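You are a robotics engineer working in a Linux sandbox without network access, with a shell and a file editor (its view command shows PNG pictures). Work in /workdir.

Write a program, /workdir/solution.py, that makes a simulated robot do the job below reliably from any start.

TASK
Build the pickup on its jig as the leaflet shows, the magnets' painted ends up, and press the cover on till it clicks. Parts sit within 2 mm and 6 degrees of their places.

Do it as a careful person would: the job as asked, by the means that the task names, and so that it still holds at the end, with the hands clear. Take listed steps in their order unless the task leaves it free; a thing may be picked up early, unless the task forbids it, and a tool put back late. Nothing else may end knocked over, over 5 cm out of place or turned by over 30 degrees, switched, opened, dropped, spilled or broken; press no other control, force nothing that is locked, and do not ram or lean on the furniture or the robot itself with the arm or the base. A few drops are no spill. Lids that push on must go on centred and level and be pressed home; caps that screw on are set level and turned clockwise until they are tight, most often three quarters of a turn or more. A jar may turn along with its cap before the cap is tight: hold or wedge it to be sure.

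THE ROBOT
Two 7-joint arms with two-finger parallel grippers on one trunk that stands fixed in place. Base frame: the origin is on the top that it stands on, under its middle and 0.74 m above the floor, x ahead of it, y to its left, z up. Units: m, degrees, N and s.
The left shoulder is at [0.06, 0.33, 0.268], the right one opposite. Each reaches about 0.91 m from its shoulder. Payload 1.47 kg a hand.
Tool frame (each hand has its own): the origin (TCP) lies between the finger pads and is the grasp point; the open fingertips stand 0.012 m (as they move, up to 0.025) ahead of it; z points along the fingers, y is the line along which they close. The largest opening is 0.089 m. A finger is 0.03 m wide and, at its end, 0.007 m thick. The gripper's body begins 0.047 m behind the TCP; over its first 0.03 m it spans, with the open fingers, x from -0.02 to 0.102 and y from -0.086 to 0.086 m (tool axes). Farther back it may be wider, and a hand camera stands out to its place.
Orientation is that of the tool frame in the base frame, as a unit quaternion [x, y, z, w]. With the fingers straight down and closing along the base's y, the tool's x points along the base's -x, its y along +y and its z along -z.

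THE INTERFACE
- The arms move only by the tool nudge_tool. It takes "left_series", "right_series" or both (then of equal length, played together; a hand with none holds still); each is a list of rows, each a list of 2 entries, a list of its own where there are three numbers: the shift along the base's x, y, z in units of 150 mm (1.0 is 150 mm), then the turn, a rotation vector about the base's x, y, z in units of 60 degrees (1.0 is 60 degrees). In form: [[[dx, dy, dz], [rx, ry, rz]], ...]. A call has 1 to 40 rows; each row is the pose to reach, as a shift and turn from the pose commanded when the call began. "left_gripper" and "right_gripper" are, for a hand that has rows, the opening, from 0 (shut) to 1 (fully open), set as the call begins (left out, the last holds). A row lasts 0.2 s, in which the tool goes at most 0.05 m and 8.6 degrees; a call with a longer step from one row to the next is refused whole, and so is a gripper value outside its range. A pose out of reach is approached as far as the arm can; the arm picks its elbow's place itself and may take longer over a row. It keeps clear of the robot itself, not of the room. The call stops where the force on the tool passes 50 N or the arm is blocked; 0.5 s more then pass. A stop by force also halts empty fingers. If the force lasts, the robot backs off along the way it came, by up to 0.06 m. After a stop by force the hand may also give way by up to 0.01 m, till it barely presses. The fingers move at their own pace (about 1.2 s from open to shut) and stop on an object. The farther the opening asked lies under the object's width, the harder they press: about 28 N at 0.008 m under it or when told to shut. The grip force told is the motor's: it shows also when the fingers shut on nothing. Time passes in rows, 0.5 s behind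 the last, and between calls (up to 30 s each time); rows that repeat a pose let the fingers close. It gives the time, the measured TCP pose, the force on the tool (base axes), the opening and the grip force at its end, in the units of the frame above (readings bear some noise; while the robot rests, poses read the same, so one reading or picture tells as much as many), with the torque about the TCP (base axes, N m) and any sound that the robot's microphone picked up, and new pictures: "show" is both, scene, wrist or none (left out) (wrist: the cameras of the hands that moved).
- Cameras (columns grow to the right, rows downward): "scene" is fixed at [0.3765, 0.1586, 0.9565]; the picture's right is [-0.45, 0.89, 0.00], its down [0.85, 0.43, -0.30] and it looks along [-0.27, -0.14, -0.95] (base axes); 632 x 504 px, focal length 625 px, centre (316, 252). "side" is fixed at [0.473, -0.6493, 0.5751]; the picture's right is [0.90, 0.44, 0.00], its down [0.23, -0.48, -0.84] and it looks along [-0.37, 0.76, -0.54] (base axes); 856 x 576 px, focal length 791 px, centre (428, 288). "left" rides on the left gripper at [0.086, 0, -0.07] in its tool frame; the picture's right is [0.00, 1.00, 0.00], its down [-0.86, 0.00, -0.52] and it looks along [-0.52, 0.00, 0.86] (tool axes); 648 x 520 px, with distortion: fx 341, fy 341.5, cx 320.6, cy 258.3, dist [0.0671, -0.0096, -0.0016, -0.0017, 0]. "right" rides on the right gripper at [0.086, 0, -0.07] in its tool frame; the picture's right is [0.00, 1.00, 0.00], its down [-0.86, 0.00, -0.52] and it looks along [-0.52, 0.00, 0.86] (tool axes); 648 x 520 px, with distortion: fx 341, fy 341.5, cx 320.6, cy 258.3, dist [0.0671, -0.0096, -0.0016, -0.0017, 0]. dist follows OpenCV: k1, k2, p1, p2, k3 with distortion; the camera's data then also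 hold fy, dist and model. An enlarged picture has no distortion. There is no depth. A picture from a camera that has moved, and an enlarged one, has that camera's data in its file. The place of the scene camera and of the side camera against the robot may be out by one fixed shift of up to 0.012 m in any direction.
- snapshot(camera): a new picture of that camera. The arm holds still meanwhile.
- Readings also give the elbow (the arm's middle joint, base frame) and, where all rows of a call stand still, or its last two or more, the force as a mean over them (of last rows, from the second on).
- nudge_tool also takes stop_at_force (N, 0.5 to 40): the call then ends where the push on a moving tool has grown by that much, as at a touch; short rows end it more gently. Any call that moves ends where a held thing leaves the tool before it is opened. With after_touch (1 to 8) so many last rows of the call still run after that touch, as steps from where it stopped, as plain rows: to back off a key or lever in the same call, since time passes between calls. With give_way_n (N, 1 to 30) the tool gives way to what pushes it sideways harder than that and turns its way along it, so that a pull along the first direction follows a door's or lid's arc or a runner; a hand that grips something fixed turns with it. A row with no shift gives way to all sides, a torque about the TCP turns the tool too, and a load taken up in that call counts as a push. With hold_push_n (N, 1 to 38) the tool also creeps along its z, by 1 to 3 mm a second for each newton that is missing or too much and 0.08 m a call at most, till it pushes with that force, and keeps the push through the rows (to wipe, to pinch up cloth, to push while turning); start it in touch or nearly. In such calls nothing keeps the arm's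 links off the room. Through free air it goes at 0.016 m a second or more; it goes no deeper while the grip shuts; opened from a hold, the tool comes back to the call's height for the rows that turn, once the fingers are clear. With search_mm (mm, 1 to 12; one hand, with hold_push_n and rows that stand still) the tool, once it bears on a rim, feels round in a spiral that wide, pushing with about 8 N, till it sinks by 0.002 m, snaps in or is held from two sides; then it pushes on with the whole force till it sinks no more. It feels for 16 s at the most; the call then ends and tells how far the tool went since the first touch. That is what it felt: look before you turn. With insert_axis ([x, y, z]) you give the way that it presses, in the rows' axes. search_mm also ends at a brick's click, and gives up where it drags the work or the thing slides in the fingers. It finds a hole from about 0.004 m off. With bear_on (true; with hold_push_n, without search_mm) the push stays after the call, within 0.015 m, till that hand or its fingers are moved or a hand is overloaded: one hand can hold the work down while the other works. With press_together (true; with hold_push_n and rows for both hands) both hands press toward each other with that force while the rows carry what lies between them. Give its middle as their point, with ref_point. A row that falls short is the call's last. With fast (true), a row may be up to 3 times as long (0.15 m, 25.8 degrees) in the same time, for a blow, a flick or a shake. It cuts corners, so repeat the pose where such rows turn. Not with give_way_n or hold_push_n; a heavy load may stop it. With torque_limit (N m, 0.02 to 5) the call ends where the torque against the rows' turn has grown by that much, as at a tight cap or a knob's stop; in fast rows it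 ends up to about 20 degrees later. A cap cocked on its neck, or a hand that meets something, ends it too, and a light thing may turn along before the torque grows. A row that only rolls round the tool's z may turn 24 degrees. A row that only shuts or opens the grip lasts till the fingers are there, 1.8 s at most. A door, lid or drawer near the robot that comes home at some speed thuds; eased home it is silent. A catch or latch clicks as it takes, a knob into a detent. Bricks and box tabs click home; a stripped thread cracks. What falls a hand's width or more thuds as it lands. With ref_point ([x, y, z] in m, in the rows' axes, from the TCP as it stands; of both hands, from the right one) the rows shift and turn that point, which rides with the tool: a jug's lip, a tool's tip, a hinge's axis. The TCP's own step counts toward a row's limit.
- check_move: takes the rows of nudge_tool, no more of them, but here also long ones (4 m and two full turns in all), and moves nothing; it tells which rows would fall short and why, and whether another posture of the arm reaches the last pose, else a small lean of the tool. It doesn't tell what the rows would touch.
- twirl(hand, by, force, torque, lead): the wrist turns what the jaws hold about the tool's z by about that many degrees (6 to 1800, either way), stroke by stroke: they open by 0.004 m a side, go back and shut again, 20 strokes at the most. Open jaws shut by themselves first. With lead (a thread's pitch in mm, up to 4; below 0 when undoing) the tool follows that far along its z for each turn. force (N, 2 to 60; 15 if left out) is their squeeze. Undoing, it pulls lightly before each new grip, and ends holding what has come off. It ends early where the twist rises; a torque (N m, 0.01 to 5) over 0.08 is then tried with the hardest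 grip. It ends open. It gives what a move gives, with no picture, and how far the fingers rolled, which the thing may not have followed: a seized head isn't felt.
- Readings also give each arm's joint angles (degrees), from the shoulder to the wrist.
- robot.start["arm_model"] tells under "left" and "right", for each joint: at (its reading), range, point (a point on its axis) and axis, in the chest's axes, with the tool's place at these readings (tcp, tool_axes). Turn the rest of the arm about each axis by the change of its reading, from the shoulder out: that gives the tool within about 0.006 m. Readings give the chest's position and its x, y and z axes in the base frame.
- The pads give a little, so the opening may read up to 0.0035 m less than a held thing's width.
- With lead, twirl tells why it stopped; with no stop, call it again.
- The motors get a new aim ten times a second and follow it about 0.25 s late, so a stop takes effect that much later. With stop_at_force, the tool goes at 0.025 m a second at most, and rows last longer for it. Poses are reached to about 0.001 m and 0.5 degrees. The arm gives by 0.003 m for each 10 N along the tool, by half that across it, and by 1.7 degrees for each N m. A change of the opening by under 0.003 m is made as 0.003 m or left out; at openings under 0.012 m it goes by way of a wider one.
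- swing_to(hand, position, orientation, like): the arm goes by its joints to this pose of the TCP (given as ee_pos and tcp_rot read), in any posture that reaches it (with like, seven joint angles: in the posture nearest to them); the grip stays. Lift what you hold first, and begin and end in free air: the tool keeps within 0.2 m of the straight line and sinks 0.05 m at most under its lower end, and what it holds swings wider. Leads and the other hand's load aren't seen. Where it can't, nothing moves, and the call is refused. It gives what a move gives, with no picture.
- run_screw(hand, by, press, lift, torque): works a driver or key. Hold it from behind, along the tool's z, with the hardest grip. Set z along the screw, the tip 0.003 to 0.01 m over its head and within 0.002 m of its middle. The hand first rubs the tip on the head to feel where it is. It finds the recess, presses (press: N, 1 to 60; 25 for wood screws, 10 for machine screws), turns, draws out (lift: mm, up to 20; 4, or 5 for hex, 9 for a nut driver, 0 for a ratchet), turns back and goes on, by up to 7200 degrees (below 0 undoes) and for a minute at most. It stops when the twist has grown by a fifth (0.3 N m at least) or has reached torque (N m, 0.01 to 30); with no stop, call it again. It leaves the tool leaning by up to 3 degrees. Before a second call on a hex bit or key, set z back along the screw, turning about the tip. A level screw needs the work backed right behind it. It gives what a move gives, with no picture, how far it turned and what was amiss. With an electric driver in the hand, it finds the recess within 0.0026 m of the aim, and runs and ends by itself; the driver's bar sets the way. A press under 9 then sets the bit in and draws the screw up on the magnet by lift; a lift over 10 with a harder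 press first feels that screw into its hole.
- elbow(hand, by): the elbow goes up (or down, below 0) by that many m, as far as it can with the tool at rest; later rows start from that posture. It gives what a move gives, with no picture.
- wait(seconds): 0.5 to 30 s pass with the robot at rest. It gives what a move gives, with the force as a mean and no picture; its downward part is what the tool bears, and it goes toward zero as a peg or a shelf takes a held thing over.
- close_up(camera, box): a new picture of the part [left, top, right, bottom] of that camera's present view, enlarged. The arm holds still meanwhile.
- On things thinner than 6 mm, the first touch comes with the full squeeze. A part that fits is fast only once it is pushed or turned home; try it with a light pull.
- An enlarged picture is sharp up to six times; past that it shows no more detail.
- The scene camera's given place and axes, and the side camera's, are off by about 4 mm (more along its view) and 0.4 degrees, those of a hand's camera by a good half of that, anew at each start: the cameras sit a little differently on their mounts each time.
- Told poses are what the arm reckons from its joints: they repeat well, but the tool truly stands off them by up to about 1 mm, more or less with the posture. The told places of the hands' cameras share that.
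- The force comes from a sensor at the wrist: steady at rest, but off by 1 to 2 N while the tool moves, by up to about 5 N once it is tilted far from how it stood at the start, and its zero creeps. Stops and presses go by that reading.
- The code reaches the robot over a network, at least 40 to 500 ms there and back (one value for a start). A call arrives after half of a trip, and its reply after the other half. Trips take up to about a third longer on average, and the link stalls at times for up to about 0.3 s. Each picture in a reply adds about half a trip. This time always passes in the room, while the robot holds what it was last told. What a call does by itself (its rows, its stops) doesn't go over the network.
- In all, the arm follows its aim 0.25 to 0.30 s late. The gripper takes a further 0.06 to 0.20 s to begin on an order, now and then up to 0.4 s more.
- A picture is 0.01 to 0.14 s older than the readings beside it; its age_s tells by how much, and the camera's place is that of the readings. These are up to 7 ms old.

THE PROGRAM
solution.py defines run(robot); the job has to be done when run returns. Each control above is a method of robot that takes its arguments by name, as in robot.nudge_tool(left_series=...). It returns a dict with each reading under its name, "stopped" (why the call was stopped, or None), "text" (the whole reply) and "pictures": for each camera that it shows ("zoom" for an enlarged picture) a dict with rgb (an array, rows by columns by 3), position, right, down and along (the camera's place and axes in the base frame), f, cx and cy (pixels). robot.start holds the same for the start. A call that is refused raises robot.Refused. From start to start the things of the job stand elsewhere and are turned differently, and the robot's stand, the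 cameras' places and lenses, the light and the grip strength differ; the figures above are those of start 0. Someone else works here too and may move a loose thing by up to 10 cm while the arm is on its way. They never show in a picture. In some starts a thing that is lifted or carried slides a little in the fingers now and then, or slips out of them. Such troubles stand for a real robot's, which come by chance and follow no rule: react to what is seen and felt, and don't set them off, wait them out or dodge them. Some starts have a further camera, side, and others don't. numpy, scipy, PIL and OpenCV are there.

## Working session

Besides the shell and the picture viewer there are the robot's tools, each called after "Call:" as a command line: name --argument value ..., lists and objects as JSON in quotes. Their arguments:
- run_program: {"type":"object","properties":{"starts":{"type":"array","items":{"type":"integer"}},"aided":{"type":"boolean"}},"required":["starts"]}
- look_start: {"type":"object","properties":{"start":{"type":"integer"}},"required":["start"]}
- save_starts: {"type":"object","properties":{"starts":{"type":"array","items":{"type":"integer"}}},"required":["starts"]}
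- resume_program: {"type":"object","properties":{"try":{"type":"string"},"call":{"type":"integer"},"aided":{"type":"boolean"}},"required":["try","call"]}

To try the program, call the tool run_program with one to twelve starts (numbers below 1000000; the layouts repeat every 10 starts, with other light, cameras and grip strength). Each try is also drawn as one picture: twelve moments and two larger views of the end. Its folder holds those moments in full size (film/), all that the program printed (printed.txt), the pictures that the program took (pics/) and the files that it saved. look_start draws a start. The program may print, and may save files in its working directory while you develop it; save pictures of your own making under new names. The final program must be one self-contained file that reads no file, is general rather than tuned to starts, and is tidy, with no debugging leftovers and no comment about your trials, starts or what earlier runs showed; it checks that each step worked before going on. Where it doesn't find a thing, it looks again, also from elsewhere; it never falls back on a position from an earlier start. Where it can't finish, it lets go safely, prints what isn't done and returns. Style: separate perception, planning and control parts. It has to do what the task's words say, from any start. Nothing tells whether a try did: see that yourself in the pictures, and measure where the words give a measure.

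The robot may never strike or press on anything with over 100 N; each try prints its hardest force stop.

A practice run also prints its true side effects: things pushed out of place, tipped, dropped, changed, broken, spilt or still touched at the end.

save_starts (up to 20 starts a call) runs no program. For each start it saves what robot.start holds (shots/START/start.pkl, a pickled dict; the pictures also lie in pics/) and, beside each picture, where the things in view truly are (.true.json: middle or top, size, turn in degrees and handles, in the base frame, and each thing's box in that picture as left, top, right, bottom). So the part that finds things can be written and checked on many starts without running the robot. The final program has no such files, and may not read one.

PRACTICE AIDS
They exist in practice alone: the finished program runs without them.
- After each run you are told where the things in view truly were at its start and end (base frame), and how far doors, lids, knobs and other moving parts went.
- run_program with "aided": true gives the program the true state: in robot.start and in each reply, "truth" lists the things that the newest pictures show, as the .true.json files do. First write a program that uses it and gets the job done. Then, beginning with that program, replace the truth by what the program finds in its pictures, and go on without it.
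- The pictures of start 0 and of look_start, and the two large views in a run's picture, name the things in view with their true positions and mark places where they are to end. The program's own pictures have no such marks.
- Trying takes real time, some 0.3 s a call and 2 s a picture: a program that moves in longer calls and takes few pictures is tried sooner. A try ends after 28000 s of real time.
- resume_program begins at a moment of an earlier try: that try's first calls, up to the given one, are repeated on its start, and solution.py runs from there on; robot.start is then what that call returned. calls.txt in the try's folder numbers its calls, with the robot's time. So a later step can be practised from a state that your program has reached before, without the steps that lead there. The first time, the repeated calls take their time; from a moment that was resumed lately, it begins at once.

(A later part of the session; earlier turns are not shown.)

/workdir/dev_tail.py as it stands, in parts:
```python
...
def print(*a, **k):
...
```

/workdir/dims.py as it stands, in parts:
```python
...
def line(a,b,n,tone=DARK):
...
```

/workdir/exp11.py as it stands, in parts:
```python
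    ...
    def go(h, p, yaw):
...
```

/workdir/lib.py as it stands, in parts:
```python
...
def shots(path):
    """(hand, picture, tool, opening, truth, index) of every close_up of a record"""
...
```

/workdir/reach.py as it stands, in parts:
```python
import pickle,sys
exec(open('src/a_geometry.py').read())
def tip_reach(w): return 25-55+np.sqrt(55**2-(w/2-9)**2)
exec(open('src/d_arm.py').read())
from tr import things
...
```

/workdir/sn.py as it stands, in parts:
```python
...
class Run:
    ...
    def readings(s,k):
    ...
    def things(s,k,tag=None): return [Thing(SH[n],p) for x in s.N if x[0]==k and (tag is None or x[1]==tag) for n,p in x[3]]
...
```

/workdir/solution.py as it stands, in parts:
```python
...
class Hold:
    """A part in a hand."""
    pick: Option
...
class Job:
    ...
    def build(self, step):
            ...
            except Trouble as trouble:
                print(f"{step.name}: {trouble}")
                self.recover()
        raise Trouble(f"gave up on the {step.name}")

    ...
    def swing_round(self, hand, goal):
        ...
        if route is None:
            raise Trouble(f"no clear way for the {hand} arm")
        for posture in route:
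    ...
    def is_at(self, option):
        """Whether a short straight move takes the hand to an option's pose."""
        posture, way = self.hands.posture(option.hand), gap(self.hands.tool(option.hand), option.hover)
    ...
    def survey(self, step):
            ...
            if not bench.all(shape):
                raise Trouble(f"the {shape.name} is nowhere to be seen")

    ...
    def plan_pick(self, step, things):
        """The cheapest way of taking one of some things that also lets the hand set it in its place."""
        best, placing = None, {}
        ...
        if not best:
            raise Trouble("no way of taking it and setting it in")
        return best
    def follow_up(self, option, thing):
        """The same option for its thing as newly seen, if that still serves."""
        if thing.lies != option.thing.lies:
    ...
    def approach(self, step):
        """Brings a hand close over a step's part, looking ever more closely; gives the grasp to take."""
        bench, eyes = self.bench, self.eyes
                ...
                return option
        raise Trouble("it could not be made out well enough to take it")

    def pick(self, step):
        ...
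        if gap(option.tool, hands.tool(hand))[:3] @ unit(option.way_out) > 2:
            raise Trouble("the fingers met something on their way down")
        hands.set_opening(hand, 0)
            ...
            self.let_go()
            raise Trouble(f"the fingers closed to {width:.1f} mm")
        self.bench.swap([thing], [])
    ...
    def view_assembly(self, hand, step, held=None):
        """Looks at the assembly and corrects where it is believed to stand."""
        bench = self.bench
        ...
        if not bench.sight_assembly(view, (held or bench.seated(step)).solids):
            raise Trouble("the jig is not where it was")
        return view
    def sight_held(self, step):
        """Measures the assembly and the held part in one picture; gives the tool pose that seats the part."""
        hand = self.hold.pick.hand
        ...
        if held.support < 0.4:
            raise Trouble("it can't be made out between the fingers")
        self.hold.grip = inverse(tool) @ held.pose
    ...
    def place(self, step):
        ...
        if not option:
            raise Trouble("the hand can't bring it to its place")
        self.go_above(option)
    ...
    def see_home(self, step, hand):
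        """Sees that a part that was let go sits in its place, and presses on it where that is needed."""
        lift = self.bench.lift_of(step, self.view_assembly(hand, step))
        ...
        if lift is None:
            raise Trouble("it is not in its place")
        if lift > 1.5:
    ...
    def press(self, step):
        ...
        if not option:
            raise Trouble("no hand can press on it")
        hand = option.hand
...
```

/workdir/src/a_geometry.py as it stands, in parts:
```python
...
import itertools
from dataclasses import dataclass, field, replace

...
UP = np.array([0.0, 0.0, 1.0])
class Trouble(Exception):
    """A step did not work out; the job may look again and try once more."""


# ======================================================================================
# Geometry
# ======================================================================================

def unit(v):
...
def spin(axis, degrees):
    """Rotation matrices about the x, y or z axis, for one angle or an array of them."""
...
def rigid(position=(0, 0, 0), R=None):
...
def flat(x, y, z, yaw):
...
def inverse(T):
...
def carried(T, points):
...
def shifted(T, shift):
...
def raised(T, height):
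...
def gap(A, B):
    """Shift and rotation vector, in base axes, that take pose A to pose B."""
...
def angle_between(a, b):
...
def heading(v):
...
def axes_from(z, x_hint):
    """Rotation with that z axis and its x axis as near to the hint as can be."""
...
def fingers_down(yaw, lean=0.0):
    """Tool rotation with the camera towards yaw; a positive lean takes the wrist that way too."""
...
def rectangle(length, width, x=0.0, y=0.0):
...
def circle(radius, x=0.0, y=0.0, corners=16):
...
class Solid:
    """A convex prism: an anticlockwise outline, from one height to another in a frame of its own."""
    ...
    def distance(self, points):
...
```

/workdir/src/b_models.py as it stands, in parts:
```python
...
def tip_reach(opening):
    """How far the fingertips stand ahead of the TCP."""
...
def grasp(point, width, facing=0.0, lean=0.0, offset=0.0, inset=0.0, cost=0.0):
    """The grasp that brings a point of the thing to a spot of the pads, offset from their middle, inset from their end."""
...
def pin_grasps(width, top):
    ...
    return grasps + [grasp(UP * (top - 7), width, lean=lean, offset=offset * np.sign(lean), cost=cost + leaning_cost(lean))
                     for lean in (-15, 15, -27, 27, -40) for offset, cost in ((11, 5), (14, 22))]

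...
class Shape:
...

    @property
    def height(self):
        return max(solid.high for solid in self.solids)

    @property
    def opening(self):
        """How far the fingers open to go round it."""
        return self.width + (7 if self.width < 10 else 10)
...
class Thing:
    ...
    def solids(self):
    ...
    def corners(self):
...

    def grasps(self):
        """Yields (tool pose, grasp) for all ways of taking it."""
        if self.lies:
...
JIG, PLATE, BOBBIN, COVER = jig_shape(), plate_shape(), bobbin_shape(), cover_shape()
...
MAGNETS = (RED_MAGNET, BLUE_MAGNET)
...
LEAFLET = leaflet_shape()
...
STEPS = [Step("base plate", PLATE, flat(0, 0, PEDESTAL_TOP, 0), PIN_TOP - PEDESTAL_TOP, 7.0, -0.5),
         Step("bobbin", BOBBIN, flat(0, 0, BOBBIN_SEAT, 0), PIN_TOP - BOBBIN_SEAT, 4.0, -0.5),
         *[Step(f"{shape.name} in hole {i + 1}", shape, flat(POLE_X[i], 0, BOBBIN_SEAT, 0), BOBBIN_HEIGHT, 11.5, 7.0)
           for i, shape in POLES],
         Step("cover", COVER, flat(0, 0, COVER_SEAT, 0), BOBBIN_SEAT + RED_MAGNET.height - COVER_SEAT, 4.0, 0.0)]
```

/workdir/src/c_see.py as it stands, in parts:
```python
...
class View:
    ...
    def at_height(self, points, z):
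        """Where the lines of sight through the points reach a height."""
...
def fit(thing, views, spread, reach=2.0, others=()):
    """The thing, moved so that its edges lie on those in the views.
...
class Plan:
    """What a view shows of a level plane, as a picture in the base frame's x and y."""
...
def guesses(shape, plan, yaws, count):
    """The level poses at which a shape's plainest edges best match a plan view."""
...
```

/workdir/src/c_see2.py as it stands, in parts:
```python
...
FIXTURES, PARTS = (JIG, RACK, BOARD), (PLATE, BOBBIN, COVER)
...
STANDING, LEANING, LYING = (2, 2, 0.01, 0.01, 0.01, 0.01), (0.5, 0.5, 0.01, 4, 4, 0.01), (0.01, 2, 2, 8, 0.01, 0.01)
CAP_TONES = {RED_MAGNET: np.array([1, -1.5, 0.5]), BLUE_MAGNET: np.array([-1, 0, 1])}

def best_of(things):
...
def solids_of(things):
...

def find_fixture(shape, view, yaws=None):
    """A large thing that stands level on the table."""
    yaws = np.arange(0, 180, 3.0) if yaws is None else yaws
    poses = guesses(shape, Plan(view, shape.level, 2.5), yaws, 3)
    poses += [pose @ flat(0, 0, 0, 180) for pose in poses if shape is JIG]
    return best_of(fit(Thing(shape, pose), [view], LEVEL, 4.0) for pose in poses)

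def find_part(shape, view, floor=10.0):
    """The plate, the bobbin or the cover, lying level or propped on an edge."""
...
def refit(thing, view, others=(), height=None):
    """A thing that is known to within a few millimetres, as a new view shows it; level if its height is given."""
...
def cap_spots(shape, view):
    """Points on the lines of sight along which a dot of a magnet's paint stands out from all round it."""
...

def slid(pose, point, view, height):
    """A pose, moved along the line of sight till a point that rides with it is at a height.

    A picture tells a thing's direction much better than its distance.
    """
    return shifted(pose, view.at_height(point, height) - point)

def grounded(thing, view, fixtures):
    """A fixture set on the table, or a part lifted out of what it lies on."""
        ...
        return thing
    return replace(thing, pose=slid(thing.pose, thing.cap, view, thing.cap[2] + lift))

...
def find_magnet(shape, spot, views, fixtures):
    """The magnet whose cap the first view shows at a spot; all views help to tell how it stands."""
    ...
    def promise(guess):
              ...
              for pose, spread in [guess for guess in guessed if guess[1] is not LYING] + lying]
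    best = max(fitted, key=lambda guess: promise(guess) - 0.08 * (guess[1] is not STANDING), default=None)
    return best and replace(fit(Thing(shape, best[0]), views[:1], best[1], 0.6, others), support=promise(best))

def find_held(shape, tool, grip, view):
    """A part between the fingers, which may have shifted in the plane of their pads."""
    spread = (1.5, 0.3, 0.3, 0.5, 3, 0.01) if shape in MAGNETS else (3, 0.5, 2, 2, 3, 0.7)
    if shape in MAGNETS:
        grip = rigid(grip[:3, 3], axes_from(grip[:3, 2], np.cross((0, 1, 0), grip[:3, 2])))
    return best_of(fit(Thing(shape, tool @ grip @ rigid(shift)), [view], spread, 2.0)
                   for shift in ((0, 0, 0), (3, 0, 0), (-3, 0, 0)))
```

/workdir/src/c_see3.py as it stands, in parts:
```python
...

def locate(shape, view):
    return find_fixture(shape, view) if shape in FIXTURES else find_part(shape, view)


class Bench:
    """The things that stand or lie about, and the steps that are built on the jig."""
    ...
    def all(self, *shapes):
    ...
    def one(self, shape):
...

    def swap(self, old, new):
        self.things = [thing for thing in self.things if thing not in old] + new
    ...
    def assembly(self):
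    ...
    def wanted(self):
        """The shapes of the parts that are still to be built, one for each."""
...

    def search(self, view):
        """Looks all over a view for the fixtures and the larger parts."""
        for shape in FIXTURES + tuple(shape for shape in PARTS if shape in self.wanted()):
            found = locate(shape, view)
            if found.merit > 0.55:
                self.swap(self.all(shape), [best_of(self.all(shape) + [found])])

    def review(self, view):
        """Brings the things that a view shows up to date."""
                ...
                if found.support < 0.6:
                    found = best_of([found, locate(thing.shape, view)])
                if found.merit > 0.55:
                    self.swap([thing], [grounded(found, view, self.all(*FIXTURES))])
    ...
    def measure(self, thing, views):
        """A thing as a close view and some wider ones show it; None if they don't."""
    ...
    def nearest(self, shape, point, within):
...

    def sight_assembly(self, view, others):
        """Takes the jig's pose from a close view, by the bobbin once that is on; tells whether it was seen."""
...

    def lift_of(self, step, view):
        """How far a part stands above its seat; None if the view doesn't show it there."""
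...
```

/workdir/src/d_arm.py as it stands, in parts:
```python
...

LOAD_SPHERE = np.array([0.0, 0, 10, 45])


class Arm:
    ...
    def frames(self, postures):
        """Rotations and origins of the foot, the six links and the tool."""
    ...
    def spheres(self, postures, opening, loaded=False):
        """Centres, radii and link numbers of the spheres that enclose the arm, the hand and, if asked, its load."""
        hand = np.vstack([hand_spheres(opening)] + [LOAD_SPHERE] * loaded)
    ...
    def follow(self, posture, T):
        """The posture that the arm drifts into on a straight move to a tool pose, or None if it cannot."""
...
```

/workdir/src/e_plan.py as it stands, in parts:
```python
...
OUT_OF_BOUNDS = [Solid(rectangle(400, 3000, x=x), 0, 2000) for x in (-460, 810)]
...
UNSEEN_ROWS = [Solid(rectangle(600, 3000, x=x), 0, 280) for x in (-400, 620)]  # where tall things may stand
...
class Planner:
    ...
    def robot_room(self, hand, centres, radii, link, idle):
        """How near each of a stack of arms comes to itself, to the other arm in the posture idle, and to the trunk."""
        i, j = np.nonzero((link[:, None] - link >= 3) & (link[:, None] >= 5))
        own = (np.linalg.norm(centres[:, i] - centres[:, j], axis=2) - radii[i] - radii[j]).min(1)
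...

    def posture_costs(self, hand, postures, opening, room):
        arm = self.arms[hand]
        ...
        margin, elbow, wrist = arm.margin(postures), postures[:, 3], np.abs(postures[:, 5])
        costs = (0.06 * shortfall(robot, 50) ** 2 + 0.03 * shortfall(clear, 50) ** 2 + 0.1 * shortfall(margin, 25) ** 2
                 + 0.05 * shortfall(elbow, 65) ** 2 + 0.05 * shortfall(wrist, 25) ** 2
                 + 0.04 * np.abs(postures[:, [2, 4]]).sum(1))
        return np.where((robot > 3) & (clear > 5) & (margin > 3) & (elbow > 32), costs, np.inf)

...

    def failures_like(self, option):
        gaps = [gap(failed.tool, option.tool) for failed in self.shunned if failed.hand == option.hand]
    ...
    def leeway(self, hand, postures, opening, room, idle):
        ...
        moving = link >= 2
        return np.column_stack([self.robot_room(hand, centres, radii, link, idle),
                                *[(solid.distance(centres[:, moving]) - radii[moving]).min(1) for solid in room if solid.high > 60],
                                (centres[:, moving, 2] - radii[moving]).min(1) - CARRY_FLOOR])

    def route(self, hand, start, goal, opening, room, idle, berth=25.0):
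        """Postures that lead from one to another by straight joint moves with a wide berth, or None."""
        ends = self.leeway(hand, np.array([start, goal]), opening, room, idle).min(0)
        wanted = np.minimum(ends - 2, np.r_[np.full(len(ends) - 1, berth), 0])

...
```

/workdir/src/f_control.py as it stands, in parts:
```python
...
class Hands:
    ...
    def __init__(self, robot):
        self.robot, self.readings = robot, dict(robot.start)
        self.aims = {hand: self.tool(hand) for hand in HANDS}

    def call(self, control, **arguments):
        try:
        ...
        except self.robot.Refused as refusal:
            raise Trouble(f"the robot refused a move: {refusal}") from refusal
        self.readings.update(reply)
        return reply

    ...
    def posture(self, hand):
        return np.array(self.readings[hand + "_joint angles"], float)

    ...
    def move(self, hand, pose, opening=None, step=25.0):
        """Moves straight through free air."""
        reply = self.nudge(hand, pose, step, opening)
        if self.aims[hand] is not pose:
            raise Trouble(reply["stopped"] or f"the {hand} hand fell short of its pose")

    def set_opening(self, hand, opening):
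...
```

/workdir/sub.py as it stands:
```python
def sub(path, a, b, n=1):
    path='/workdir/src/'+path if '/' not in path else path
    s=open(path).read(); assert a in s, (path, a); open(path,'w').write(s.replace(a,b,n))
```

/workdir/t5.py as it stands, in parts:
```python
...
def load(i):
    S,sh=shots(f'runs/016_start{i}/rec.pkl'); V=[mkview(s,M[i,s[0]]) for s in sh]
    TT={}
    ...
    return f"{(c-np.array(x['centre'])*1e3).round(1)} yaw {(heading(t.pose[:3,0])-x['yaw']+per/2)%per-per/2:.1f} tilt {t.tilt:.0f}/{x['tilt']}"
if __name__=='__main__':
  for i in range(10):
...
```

```bash
cd /workdir; python3 - <<'E'
from sub import sub
# ---- perception
sub('c_see2.py',"promise(guess) - 0.08 * (guess[1] is not STANDING)","promise(guess) - RARITY[guess[1]]")
sub('c_see2.py',"CAP_TONES =","RARITY = {STANDING: 0.0, LEANING: 0.08, LYING: 0.14}\nCAP_TONES =")
sub('c_see2.py','''    """A large thing that stands level on the table."""
    yaws = np.arange(0, 180, 3.0) if yaws is None else yaws
    poses = guesses(shape, Plan(view, shape.level, 2.5), yaws, 3)
    poses += [pose @ flat(0, 0, 0, 180) for pose in poses if shape is JIG]
''','''    """A large thing that stands level on the table, turned anyhow or to about a yaw."""
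    yaws = np.arange(0, 180, 3.0) if yaw is None else yaw + np.arange(-42, 43, 1.5)
    poses = guesses(shape, Plan(view, shape.level, 2.5), yaws, 3)
    poses += [pose @ flat(0, 0, 0, 180) for pose in poses if shape is JIG and yaw is None]
''')
sub('c_see2.py',"def find_fixture(shape, view, yaws=None):","def find_fixture(shape, view, yaw=None):")
s=open('src/c_see2.py').read()
a=s.index('def find_held')
s=s[:a]+'''def find_held(shape, tool, grip, view):
    """A part between the fingers, which may have slid or turned in the plane of their pads."""
    spread, slides = (3, 0.5, 2, 2, 3, 0.7), [(0, 0, 0, 0), (3, 0, 0, 0), (-3, 0, 0, 0), (0, -4, 0, 0)]
    if shape in MAGNETS:
        grip = rigid(grip[:3, 3], axes_from(grip[:3, 2], np.cross((0, 1, 0), grip[:3, 2])))
        spread, slides = (0.8, 0.3, 1.2, 0.5, 2, 0.01), [(0, 0, 0, 0), (0, -3, 0, 0), (0, -6, 0, 0), (0, 3, 0, 0)]
    ...
'''
s=s[:a]+'''def find_held(shape, tool, grip, view):
    """A part between the fingers, which may have slid or turned in the plane of their pads."""
    spread, top = (3, 0.5, 2, 2, 3, 0.7), rigid(UP * (shape.height - 4))
    if shape in MAGNETS:
        grip = rigid(grip[:3, 3], axes_from(grip[:3, 2], np.cross((0, 1, 0), grip[:3, 2])))
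        spread = (0.8, 0.3, 1.0, 0.5, 2, 0.01)
    slips = [(0, 0, 0), (3, 0, 0), (-3, 0, 0), (0, -3, 0), (0, -6, 0), (0, 0, -10), (0, 0, 10)]
    found = [fit(Thing(shape, tool @ grip @ top @ rigid((x, 0, z), spin("y", turn)) @ inverse(top)), [view], spread, 1.6)
             for x, z, turn in slips]
    return max(found, key=lambda part: part.support + 0.1 * (part is found[0]))
'''
open('src/c_see2.py','w').write(s)

s=open('src/c_see3.py').read()
s=s.replace('''def locate(shape, view):
    return find_fixture(shape, view) if shape in FIXTURES else find_part(shape, view)


''','')
s=s.replace('''    def search(self, view):
        """Looks all over a view for the fixtures and the larger parts."""
        for shape in FIXTURES + tuple(shape for shape in PARTS if shape in self.wanted()):
            found = locate(shape, view)
            if found.merit > 0.55:
''','''    def locate(self, shape, view):
        """Looks all over a view for a fixture or a larger part. The jig keeps its front once that is known."""
        if shape in PARTS:
            return find_part(shape, view)
        return find_fixture(shape, view, heading(self.one(JIG).pose[:3, 0]) if shape is JIG and self.built else None)

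    def search(self, view):
        for shape in FIXTURES + tuple(shape for shape in PARTS if shape in self.wanted()):
            found = self.locate(shape, view)
            if found.merit > 0.55 and not found.lies:
''')
s=s.replace('''best_of([found, locate(thing.shape, view)])
                if found.merit > 0.55:''','''best_of([found, self.locate(thing.shape, view)])
                if found.merit > 0.55 and not found.lies:''')
s=s.replace('''    def swap(self, old, new):''','''    def knows(self, *shapes):
        return all(any(thing.support > 0 for thing in self.all(shape)) for shape in shapes)

    def swap(self, old, new):''')
a=s.index('    def sight_assembly'); b=s.index('    def lift_of')
s=s[:a]+'''    def base(self):
        """The thing by which the assembly is best sighted, and its pose in the jig's frame."""
        return (self.seated(STEPS[1]), STEPS[1].seat) if STEPS[1] in self.built else (self.one(JIG), np.eye(4))

    def sight_assembly(self, view, others, surely):
        """Takes the jig's pose from a near view; if it is known surely, it is only trimmed. Tells whether it was seen."""
        base, seat = self.base()
        others = others + solids_of(part for part in self.assembly() if part.shape is not base.shape)
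        if surely:
            found = fit(base, [view], (1, 1, 1, 0.1, 0.1, 0.5), 1.2, others)
        else:
            found = refit(base, view, others, seat[2, 3])
        jig = self.one(JIG)
        seen = found.support > 0.5
        self.swap([jig], [replace(found, shape=JIG, pose=found.pose @ inverse(seat)) if seen else replace(jig, support=0.0)])
        return seen

'''+s[b:]
open('src/c_see3.py','w').write(s)

# ---- arm
sub('d_arm.py',"LOAD_SPHERE = np.array([0.0, 0, 10, 45])","LOAD_SPHERE = np.array([0.0, 0, 10, 45])\nKEEP_OFF = np.array([[0.0, 0, 0, 52], [0, 0, -53, 74]])  # the room that the robot's control wants round a hand")
sub('d_arm.py','''        """Centres, radii and link numbers of the spheres that enclose the arm, the hand and, if asked, its load."""''','''        """Centres, radii and link numbers of the spheres that enclose the arm, the hand (7) and, if asked, its load."""''')
# ---- planner
s=open('src/e_plan.py').read()
s=s.replace('''        """How near each of a stack of arms comes to itself, to the other arm in the posture idle, and to the trunk."""
''','''        """How near each of a stack of arms comes to itself, to the other arm in the posture idle, and to the trunk."""
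''')
s=s.replace('''    def posture_costs(self, hand, postures, opening, room):''','''    def keep_off(self, hand, postures):
        """How far the hand is from where the robot's control holds it back from the arms' columns."""
        R, origins = self.arms[hand].frames(postures)
        centres = origins[:, 7, None] + np.einsum("nij,sj->nsi", R[:, 7], KEEP_OFF[:, :3])
        columns = [Solid(circle(46, *arm.shoulder[:2], corners=32), 0, arm.shoulder[2] + 46) for arm in self.arms.values()]
        return np.min([(column.distance(centres) - KEEP_OFF[:, 3]).min(1) for column in columns], 0)

    def posture_costs(self, hand, postures, opening, room):''')
s=s.replace('''        costs = (0.06 * shortfall(robot, 50) ** 2 + 0.03''','''        keep_off = self.keep_off(hand, postures)
        costs = (0.03 * shortfall(robot, 50) ** 2 + 0.4 * shortfall(keep_off, 15) ** 2 + 0.03''')
s=s.replace("(robot > 3) & (clear > 5)","(robot > 3) & (keep_off > 0) & (clear > 5)")
s=s.replace('''        return np.column_stack([self.robot_room(hand, centres, radii, link, idle),
''','''        return np.column_stack([self.robot_room(hand, centres, radii, link, idle), self.keep_off(hand, postures),
''')
s=s.replace('''    def route(self, hand, start, goal, opening, room, idle, berth=25.0):''','''    def route(self, hand, start, goal, opening, room, idle, berth):''')
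s=s.replace("np.r_[np.full(len(ends) - 1, berth), 0])","berth * np.r_[25, 100, 35, np.full(len(ends) - 4, 25), 0])")
open('src/e_plan.py','w').write(s)

# ---- control
sub('f_control.py',"""        self.aims = {hand: self.tool(hand) for hand in HANDS}
""","""        self.aims = {hand: self.tool(hand) for hand in HANDS}
        self.clicks = 0
""")
sub('f_control.py','''raise Trouble(f"the robot refused a move: {refusal}") from refusal
        self.readings.update(reply)
''','''raise Refusal(f"the robot refused a move: {refusal}") from refusal
        self.readings.update(reply)
        self.clicks += any(line.startswith("heard") and ("snap" in line or "click" in line) for line in reply["text"].splitlines())
''')
sub('a_geometry.py','''try once more."""
''','''try once more."""


class Refusal(Trouble):
    """The robot would not make a move, and has not moved."""
''')
sub('f_control.py','''        reply = self.nudge(hand, pose, step, opening)
        if self.aims[hand] is not pose:
            raise Trouble(reply["stopped"] or f"the {hand} hand fell short of its pose")
''','''        for _ in range(2):
            reply = self.nudge(hand, pose, step, opening)
            if reply["stopped"]:
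                raise Trouble(reply["stopped"])
            if self.aims[hand] is pose:
                return
        raise Trouble(f"the {hand} hand fell short of its pose")
''')
sub('b_models.py','''                     for lean in (-15, 15, -27, 27, -40) for offset, cost in ((11, 5), (14, 22))]''','''                     for lean in (-15, 15, -27, 27, -40) for offset, cost in ((11, 5), (14, 22), (4, 12), (-3, 24))]''')
E
cat > src/g_job.py <<'E'


# ======================================================================================
# The job
# ======================================================================================

@dataclass
class Hold:
    """A part in a hand."""
    pick: Option
    grip: np.ndarray  # the part's pose in the tool frame
    failures: int = 0


class Job:
    STATIONS = [(180, -260), (180, 0), (180, 260), (180, -500), (180, 500), (-100, -150), (-100, 150)]
    ATTEMPTS = 10

    def __init__(self, robot):
        self.hands, self.planner, self.bench = Hands(robot), Planner(robot.start), Bench()
        self.eyes = Eyes(self.hands)
        self.behind = UNSEEN_ROWS
        self.hold = None
        self.setting = None  # where a hand went to set the present part in, as long as it may be there

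    def run(self):
        try:
            for hand in HANDS:
                tool = self.hands.tool(hand)
                self.hands.move(hand, raised(tool, max(380 - tool[2, 3], 0)))
            for step in STEPS:
                self.build(step)
        except Trouble as trouble:
            print(f"Stopped: {trouble}. Not done: {', '.join(step.name for step in STEPS if step not in self.bench.built)}.")
        for tidy in [self.put_back] + [lambda hand=hand: self.park(hand) for hand in HANDS]:
            try:
                tidy()
            except Trouble as trouble:
                print(f"While clearing away: {trouble}")

    def build(self, step):
        """Takes a step's part, sets it in and sees it home, going on from wherever a trouble leaves things."""
        clicks = self.hands.clicks
        for _ in range(self.ATTEMPTS):
            try:
                if self.hold and self.hold.failures >= 2:
                    self.put_back()
                if not self.hold and not self.setting:
                    self.pick(step)
                if self.hold:
                    self.place(step)
                self.see_home(step, clicks)
            except Trouble as trouble:
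                print(f"{step.name}: {trouble}")
                if self.hold and self.still_holds():
                    self.hold.failures += 1
                else:
                    self.hold = None
            else:
                self.bench.built.append(step)
                self.planner.shunned, self.setting = [], None
                return
        raise Trouble(f"gave up on the {step.name}")

    # ---------------------------------------------------------------------- getting about

    def room(self, *without):
        return self.bench.solids(*without) + self.behind + OUT_OF_BOUNDS

    def ranked(self, options, shape, *without):
        return self.planner.ranked(options, self.hands.postures(), shape.width, shape.opening, self.room(*without))

    def rise(self, hand):
        hover = hovering(self.hands.aims[hand])
        if hover[2, 3] > self.hands.aims[hand][2, 3] + 3:
            self.hands.move(hand, hover)

    def swing_round(self, hand, goal):
        """Takes an arm to a posture, by another way if the robot refuses one."""
        hands = self.hands
        self.rise(hand)
        for berth in (1.0, 1.6, 0.5, 2.4):
            route = self.planner.route(hand, hands.posture(hand), goal, hands.opening(hand), self.room(),
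                                       hands.posture(other_hand(hand)), berth)
            if route:
                with suppress(Refusal):
                    for posture in route:
                        hands.swing(hand, self.planner.arms[hand].tool(posture), posture)
                    return
        raise Trouble(f"no clear way for the {hand} arm")

    def park(self, hand):
        if np.abs(self.hands.posture(hand) - PARKED).max() > 20:
            self.swing_round(hand, PARKED)

    def is_at(self, option):
        """Whether a short straight move takes the hand to an option's pose."""
        posture, way = self.hands.posture(option.hand), gap(self.hands.tool(option.hand), option.hover)
        return np.abs(posture - option.posture).max() < 25 and np.linalg.norm(way[:2]) < 25 and np.linalg.norm(way[3:]) < 20

    def go_above(self, option):
        self.park(other_hand(option.hand))
        if not self.is_at(option):
            self.swing_round(option.hand, option.posture)
        if not (self.hold and self.hold.pick.hand == option.hand):
            self.eyes.true_up(option.hand)

    def hover(self, option, opening=None):
        self.go_above(option)
        self.rise(option.hand)
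        self.hands.move(option.hand, option.hover, opening)

    # ---------------------------------------------------------------------- looking

    def look_down_at(self, x, y, length, width):
        centre = np.array([x, y, 0.0])
        options = viewpoints(centre, 480, (0, 180), self.eyes.mounts)
        for option in self.planner.ranked(options, self.hands.postures(), 40, 40, self.room()):
            self.go_above(option)
            return self.eyes.view(option.hand, centre + np.c_[rectangle(length, width), np.zeros(4)])
        return None

    def survey(self, *shapes):
        """Looks over the table, and farther afield as long as one of some shapes is missing."""
        bench, views = self.bench, []
        for count, station in enumerate(self.STATIONS):
            if count >= 3 and bench.knows(*shapes):
                break
            view = self.look_down_at(*station, 370, 460)
            if view:
                bench.search(view)
                views.append(view)
            if count >= 2 and bench.all(JIG) and self.behind is UNSEEN_ROWS:
                self.find_leaflet()
            while count >= 2 and views:
                bench.review(views.pop())
        for shape in shapes:
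            if not bench.knows(shape):
                raise Trouble(f"the {shape.name} is nowhere to be seen")

    def find_leaflet(self):
        jig = self.bench.one(JIG).pose
        view = self.look_down_at(*carried(jig, (0, 220, 0))[:2], 260, 600)
        leaflet = view and find_fixture(LEAFLET, view, heading(jig[:3, 0]))
        if leaflet and leaflet.support > 0.45:
            self.bench.swap([], [leaflet])
        self.behind = [back_row(jig, 230 if self.bench.all(LEAFLET) else 165)]

    # ---------------------------------------------------------------------- picking

    def placings(self, step, hand, grip, *without):
        seat = self.bench.seated(step).pose
        options = [Option(hand, raised(seat @ flat(0, 0, 0, turn), step.caught) @ inverse(grip), 0.0, UP * 22)
                   for turn in step.shape.turns]
        return self.ranked(options, step.shape, *without)

    def plan_pick(self, step, things):
        """The cheapest way of taking one of some things that also lets the hand set it in its place."""
        best, placing = None, {}
        for thing in things:
            options = [Option(hand, tool, g.cost, thing.way_out, thing, g) for tool, g in thing.grasps() for hand in HANDS]
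            for option in itertools.islice(self.ranked(options, step.shape, thing), 60):
                if best and option.cost > best.cost - 25:
                    break
                key = option.hand, option.grasp
                if key not in placing:
                    placing[key] = next(self.placings(step, option.hand, inverse(option.grasp.tool), thing), None)
                if placing[key] and (not best or option.cost + placing[key].cost < best.cost):
                    best = replace(option, cost=option.cost + placing[key].cost)
        return best

    def follow_up(self, option, thing):
        """The same option for its thing as newly seen, if that still serves."""
        if thing.lies != option.thing.lies:
            return None
        tool = min((tool for tool, g in thing.grasps() if g is option.grasp),
                   key=lambda tool: np.linalg.norm(gap(tool, option.tool)[3:]))
        again = replace(option, tool=tool, thing=thing, way_out=thing.way_out)
        return self.planner.confirmed(again, thing.shape, self.room(thing)) if self.is_at(again) else None

    def look_closer(self, things):
        """Takes a nearer look at things that there seems to be no way of taking."""
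        for thing in things:
            options = viewpoints(thing.middle, 230, range(0, 360, 30), self.eyes.mounts)
            for option in itertools.islice(self.ranked(options, thing.shape), 1):
                self.go_above(option)
                self.bench.review(self.eyes.view_round(option.hand, thing.middle, 100))

    def approach(self, step):
        """Brings a hand close over a step's part, looking ever more closely; gives the grasp to take."""
        bench, eyes, shape = self.bench, self.eyes, step.shape
        for _ in range(5):
            if not bench.knows(JIG, shape):
                self.survey(JIG, shape)
            option = self.plan_pick(step, bench.all(shape))
            if not option:
                self.look_closer(bench.all(shape))
                option = self.plan_pick(step, bench.all(shape))
            if not option:
                bench.swap(bench.all(shape), [])
                raise Trouble("no way of taking it and setting it in")
            self.planner.shunned.append(option)
            self.hover(option, shape.opening)
            wide = eyes.view_round(option.hand, option.thing.middle, 100)
            bench.review(wide)
            thing = bench.nearest(shape, option.thing.middle, 20)
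            option = thing and self.follow_up(option, thing)
            if option:
                self.hands.move(option.hand, option.close)
                measured = bench.measure(thing, [eyes.view_round(option.hand, thing.middle, 52), wide])
                bench.swap([thing], [measured] if measured else [])
                option = measured and self.follow_up(option, measured)
            if option:
                return option
            self.planner.shunned.pop()
        raise Trouble("it could not be made out well enough to take it")

    def pick(self, step):
        option = self.approach(step)
        hands, hand = self.hands, option.hand
        hands.feel_towards(hand, hands.line_up(hand, option.tool, [0.85 * option.way_out]), 4)
        if gap(option.tool, hands.tool(hand))[:3] @ unit(option.way_out) > 2:
            raise Trouble("the fingers met something on their way down")
        self.hold = Hold(option, inverse(option.grasp.tool))
        hands.set_opening(hand, 0)
        if not self.still_holds():
            width = hands.opening(hand)
            self.let_go()
            raise Trouble(f"the fingers closed to {width:.1f} mm")
        self.hold.grip = inverse(hands.tool(hand)) @ option.thing.pose
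        self.hold.grip[1] = inverse(option.grasp.tool)[1]
        self.bench.swap([option.thing], [])
        hands.move(hand, option.close, step=8.0)

    def still_holds(self):
        return abs(self.hands.opening(self.hold.pick.hand) - self.hold.pick.thing.shape.width) < 1.2

    def let_go(self):
        """Opens the fingers and draws them out upwards."""
        hand, shape, self.hold = self.hold.pick.hand, self.hold.pick.thing.shape, None
        self.hands.set_opening(hand, shape.opening)
        self.hands.move(hand, raised(self.hands.aims[hand], 24), step=10.0)

    def put_back(self):
        """Sets a held part down where it was taken."""
        if self.hold:
            pick = replace(self.hold.pick, tool=self.hold.pick.thing.pose @ inverse(self.hold.grip))
            self.hover(pick)
            self.hands.feel_towards(pick.hand, self.hands.line_up(pick.hand, pick.tool, [pick.way_out]), 4)
            self.bench.swap([], [pick.thing])
            self.setting = None
            self.let_go()

    # ---------------------------------------------------------------------- placing

    def view_assembly(self, hand, step, surely=True):
        """Looks at the assembly and corrects where it is believed to stand."""
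        part = Thing(step.shape, self.hands.tool(hand) @ self.hold.grip) if self.hold else self.bench.seated(step)
        view = self.eyes.view(hand, np.vstack([self.bench.base()[0].corners, part.corners]))
        if not self.bench.sight_assembly(view, part.solids, surely):
            raise Trouble("the jig is not where it was")
        return view

    def seating(self, step, seat):
        """The tool pose that puts the held part on a seat with the least turn."""
        tool = self.hands.tool(self.hold.pick.hand)
        return min((seat @ flat(0, 0, 0, turn) @ inverse(self.hold.grip) for turn in step.shape.turns),
                   key=lambda pose: np.linalg.norm(gap(tool, pose)[3:]))

    def sight_held(self, step):
        """Measures the assembly and the held part in one picture; gives the tool pose that seats the part."""
        hand = self.hold.pick.hand
        view, tool = self.view_assembly(hand, step), self.hands.tool(hand)
        held = find_held(step.shape, tool, self.hold.grip, view)
        if held.support < 0.4 or not self.still_holds():
            raise Trouble("it can't be made out between the fingers")
        self.hold.grip = inverse(tool) @ held.pose
        seat = self.bench.seated(step).pose
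        if step.shape in MAGNETS:
            seat = slid(seat, carried(seat, UP * step.mouth), view.eye, step.seat[2, 3] + step.mouth)
        return self.seating(step, seat)

    def aim(self, step):
        """Holds the part just over the assembly till the pictures agree on where it has to go."""
        goal = self.seating(step, self.bench.seated(step).pose)
        clear = max(thing.corners[:, 2].max() for thing in [self.bench.one(JIG)] + self.bench.assembly()) + 7
        for _ in range(3):
            self.hands.move(self.hold.pick.hand, raised(goal, clear - step.seat[2, 3]))
            goal, before = self.sight_held(step), goal
            way = gap(before, goal)
            if np.linalg.norm(way[:3]) < 2.5 and np.linalg.norm(way[3:]) < 2:
                break
        return goal

    def place(self, step):
        hand = self.hold.pick.hand
        if not self.bench.knows(JIG):
            self.survey(JIG)
        option = next(self.placings(step, hand, self.hold.grip), None)
        if not option:
            raise Trouble("the hand can't bring it to its place")
        self.planner.shunned.append(option)
        self.hover(option)
        self.setting = option
        self.view_assembly(hand, step, surely=False)
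        for search in (False, True, True):
            lift = self.insert(step, self.aim(step), search)
            if not self.still_holds():
                raise Trouble("it left the fingers")
            if lift < step.caught + 1:
                self.planner.shunned.pop()
                return self.let_go()
            self.hands.move(hand, raised(self.hands.aims[hand], 6))
        raise Trouble(f"it stays {lift:.1f} mm above its seat")

    def insert(self, step, goal, search):
        """Lowers the held part on to its pins or into its hole by touch; gives the lift at which it stays."""
        hands, hand = self.hands, self.hold.pick.hand
        aim = hands.line_up(hand, goal, [UP * (step.mouth + 6), UP * (step.mouth + 4)], self.hold.grip)
        hands.feel_towards(hand, raised(aim, step.aim), 8 if step.shape is COVER else 4)
        lift = gap(goal, hands.tool(hand))[2]
        if lift > step.caught + 1 and step.shape in MAGNETS and not search:
            # It stands on the bobbin's top, which tells how far it sticks out of the fingers.
            tool = hands.tool(hand)
            pose, eye = tool @ self.hold.grip, (tool @ self.eyes.mounts[hand])[:3, 3]
            self.hold.grip = inverse(tool) @ slid(pose, pose[:3, 3], eye, pose[2, 3] + step.mouth - lift)
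        elif lift > step.caught + 1 and search:
            hands.feel_for_hole(hand, 6, 3)
        return gap(goal, hands.tool(hand))[2]

    def see_home(self, step, clicks):
        """Sees that a part that was let go sits in its place, and presses on it where that is needed."""
        if not self.bench.knows(JIG):
            self.survey(JIG)
        hand = self.setting.hand
        lift = self.bench.lift_of(step, self.view_assembly(hand, step)) if self.is_at(self.setting) else None
        if lift is None:
            self.hover(self.setting, 40)
            lift = self.bench.lift_of(step, self.view_assembly(hand, step, surely=False))
        if lift is not None and step.shape is COVER:
            lift = self.press(step, (26, 32, 38), lambda: self.hands.clicks > clicks)
        elif lift is not None and lift > 1.5:
            lift = self.press(step, (6,))
        if lift is None or abs(lift) > 2:
            self.setting = None
            raise Trouble("it is not in its place")

    def press(self, step, forces, done=lambda: False):
        """Presses a part down with the fingertips, ever harder till it is done; gives the lift at which it stays."""
        hands, seated = self.hands, self.bench.seated(step)
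        opening = 10.0 if step.shape is COVER else 0.0
        top = rigid(UP * (step.shape.height + tip_reach(opening)))
        seat = shifted(seated.pose, UP * (step.seat[2, 3] - seated.pose[2, 3]))
        options = [Option(hand, raised(seat, 1) @ top @ rigid(R=fingers_down(turn)) @ rigid((0, offset, 0)), abs(offset), UP * 22)
                   for hand in HANDS for turn in {0, 180, *step.shape.turns}
                   for offset in ((0, -4, 4) if step.shape in MAGNETS else (0,))]
        option = next(self.planner.ranked(options, hands.postures(), opening, opening, self.room()), None)
        if not option:
            raise Trouble("no hand can press on it")
        hand = option.hand
        self.go_above(option)
        hands.move(hand, option.close, opening)
        aim = hands.line_up(hand, option.tool, [UP * 20, UP * 18])
        for force in forces:
            hands.feel_towards(hand, raised(aim, -8 - force / 2), force)
            lift = gap(option.tool, hands.tool(hand))[2] + 1
            hands.move(hand, raised(aim, lift + 4), step=10.0)
            if done():
                break
        hands.move(hand, raised(aim, 24), step=10.0)
        return lift


def run(robot):
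    Job(robot).run()
E
python3 - <<'E'
import os; os.chdir('/workdir')
from sub import sub
sub('a_geometry.py',"from dataclasses import","from contextlib import suppress\nfrom dataclasses import")
sub('c_see2.py','''def slid(pose, point, view, height):
    """A pose, moved along the line of sight till a point that rides with it is at a height.

    A picture tells a thing's direction much better than its distance.
    """
    return shifted(pose, view.at_height(point, height) - point)''','''def slid(pose, point, eye, height):
    """A pose, moved along the line of sight till a point that rides with it is at a height.

    A picture tells a thing's direction much better than its distance.
    """
    return shifted(pose, (point - eye) * (height - point[2]) / (point - eye)[2])''')
sub('c_see2.py',"slid(thing.pose, thing.cap, view, ","slid(thing.pose, thing.cap, view.eye, ")
sub('b_models.py','''    def grasps(self):
        """Yields''','''    @property
    def way_out(self):
        """The shift that takes fingers that are round it clear of it."""
        return 34 * UP if self.lies else 22 * self.pose[:3, 2]

    def grasps(self):
        """Yields''')
sub('e_plan.py','''    def failures_like(self, option):''','''    def confirmed(self, option, shape, room):
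        """An option whose pose has changed a little, with its posture; None if it no longer serves."""
        arm = self.arms[option.hand]
        postures = [arm.follow(option.posture, pose) for pose in (option.tool, option.hover)]
        if any(posture is None for posture in postures):
            return None
        cost = (self.hand_cost(option.tool, shape.width, shape.opening, room)
                + self.posture_costs(option.hand, np.array(postures), shape.opening, room).sum())
        return replace(option, posture=postures[1]) if np.isfinite(cost) else None

    def failures_like(self, option):''')
# grip after pick: keep simple
sub('g_job.py','''        self.hold.grip = inverse(hands.tool(hand)) @ option.thing.pose
        self.hold.grip[1] = inverse(option.grasp.tool)[1]
''','''        self.hold.grip[[0, 2], 3] = carried(inverse(hands.tool(hand)), option.thing.pose[:3, 3])[[0, 2]]
''')
E
cat > t24.py <<'E'
# planning over all layouts from true poses
exec(open('t5.py').read().split("if __name__")[0])
class Dummy:
    class Refused(Exception): pass
for i in map(int,sys.argv[1:]):
    V,TT=load(i); S,_=shots(f'runs/016_start{i}/rec.pkl'); r=Dummy(); r.start=S; J=Job(r); B=J.bench
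    for x in TT:
        shape={v:k for k,v in NAME.items()}.get(x['name']); c=np.array(x['centre'])*1e3
        if shape in FIXTURES: B.things.append(Thing(shape,flat(c[0],c[1],0,x['yaw'])))
        if shape in MAGNETS:
            if x['tilt']>45:
                found=[find_magnet(shape,s,[v],[]) for v in V[1:6] for s in cap_spots(shape,v) if np.linalg.norm(v.at_height(s,3)-c)<14]
                ax=[f for f in found if f.lies][0].pose[:3,2]; B.things.append(Thing(shape,rigid(c-ax*shape.height/2+[0,0,.1],axes_from(ax,-UP))))
            else: B.things.append(Thing(shape,flat(c[0],c[1],10 if c[2]>15 else 0,90)))
    jig=B.one(JIG).pose
    for shape in PARTS:
        B.things.append(best_of(grounded(f,v,B.all(*FIXTURES)) for v in V[1:5] for f in [find_part(shape,v)] if not f.lies and f.pose[0,3]>0))
    lf=[x for x in TT if x['name']==NAME[LEAFLET]][0]; c=np.array(lf['centre'])*1e3; B.things.append(Thing(LEAFLET,flat(c[0],c[1],0,lf['yaw'])@rigid((0,-96,0))))
    J.behind=[back_row(jig,230)]; out=[]
    for h in HANDS: J.hands.readings[h+'_joint angles']=PARKED
    for step in STEPS:
        t0=time.time(); o=J.plan_pick(step,B.all(step.shape))
        if o is None: out.append(f'NONE {step.name} {[(t.pose[:3,3].round(),t.lies) for t in B.all(step.shape)]}'); B.built.append(step); continue
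        B.swap([o.thing],[]); p=next(J.placings(step,o.hand,inverse(o.grasp.tool))); B.built.append(step); J.hands.readings[o.hand+'_joint angles']=p.posture
        ko=J.planner.keep_off(o.hand,J.planner.arms[o.hand].follow(o.posture,o.tool)[None])[0]
        out.append(f"{step.name[:4]}:{o.hand[0]} c{o.cost:.0f} l{angle_between(o.tool[:3,2],-UP):.0f} g{o.grasp.cost:.0f}"+(f' ko{ko:.0f}' if ko<20 else '')+(' LYING' if o.thing.lies else '')+(f' {time.time()-t0:.0f}s' if time.time()-t0>3 else ''))
    print(i,' | '.join(out))
E
(python3 t24.py 0 1 2 3 4 > o1.txt 2>&1 & python3 t24.py 5 6 7 8 9 > o2.txt 2>&1; wait); cat o1.txt o2.txt
```

```text
0 base:l c139 l7 g7 | NONE bobbin [(array([ 112., -240.,    9.]), False)] | red :r c41 l0 g5 7s | red :r c21 l0 g5 3s | blue:r c30 l0 g0 13s | blue:r c39 l0 g0 10s | blue:r c35 l0 g5 ko16 6s | blue:r c75 l0 g14 ko14 | cove:r c310 l37 g22
1 base:r c128 l34 g22 | bobb:l c34 l2 g0 | red :l c58 l40 g21 ko19 13s | red :r c89 l27 g27 ko13 4s | blue:l c66 l40 g21 ko11 24s | blue:r c71 l27 g16 ko16 12s | blue:r c65 l0 g5 6s | blue:r c75 l0 g14 | cove:l c47 l7 g0
2 base:r c77 l10 g14 | bobb:r c48 l1 g0 | red :l c44 l0 g5 8s | red :l c52 l15 g28 3s | blue:l c25 l0 g0 9s | blue:l c33 l0 g0 8s | blue:l c31 l0 g5 3s | blue:l c21 l0 g5 | cove:r c65 l4 g14
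3 base:r c62 l14 g14 | bobb:r c38 l0 g0 | red :l c48 l0 g14 13s | red :l c45 l27 g27 ko19 12s | blue:l c41 l0 g14 ko18 29s | blue:l c43 l0 g0 22s | blue:l c31 l0 g0 17s | blue:l c67 l27 g27 13s | NONE cover [(array([280.,  98.,   5.]), False)]
4 base:r c82 l2 g0 | bobb:r c32 l0 g0 | red :l c33 l0 g0 10s | red :l c28 l0 g5 4s | blue:l c36 l0 g0 21s | blue:l c38 l0 g5 16s | blue:l c31 l0 g5 14s | blue:r c68 l40 g21 12s | cove:r c62 l13 g15
5 NONE base plate [(array([117.,  52.,  14.]), False)] | bobb:l c37 l1 g0 | red :l c51 l0 g14 7s | red :r c83 l0 g14 3s | blue:l c21 l15 g11 18s | blue:l c48 l15 g17 ko14 16s | blue:r c166 l27 g34 ko2 8s | NONE blue magnet in hole 6 [(array([ 153., -347.,    0.]), False)] | cove:l c36 l2 g0
6 base:r c77 l12 g14 | bobb:r c45 l0 g0 | red :l c33 l0 g0 4s | NONE red magnet in hole 4 [(array([ 152., -171.,    3.]), True)] | blue:l c36 l0 g0 12s | blue:l c33 l0 g0 11s | blue:l c35 l0 g5 ko15 6s | blue:l c20 l0 g5 | cove:r c55 l8 g0
7 base:r c70 l11 g7 | bobb:r c46 l1 g0 | red :l c32 l0 g0 6s | red :l c16 l0 g0 4s | blue:l c21 l0 g0 13s | blue:l c54 l15 g17 ko11 13s | blue:l c74 l0 g14 | NONE blue magnet in hole 6 [(array([ 218., -254.,    3.]), True)] | cove:r c68 l10 g7
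8 base:r c97 l35 g22 | bobb:l c37 l1 g0 | red :l c37 l27 g16 8s | red :r c73 l0 g14 3s | blue:l c38 l0 g0 24s | blue:l c34 l15 g17 23s | blue:l c68 l27 g27 ko19 20s | blue:r c78 l27 g27 ko13 8s | cove:l c47 l1 g0
9 base:r c72 l12 g14 | bobb:r c21 l1 g0 | red :l c34 l0 g0 13s | red :l c29 l0 g14 ko15 8s | blue:l c61 l27 g34 ko17 30s | blue:l c60 l0 g14 13s | blue:l c69 l27 g44 ko13 10s | blue:l c120 l40 g38 ko11 3s | cove:r c58 l6 g14
```

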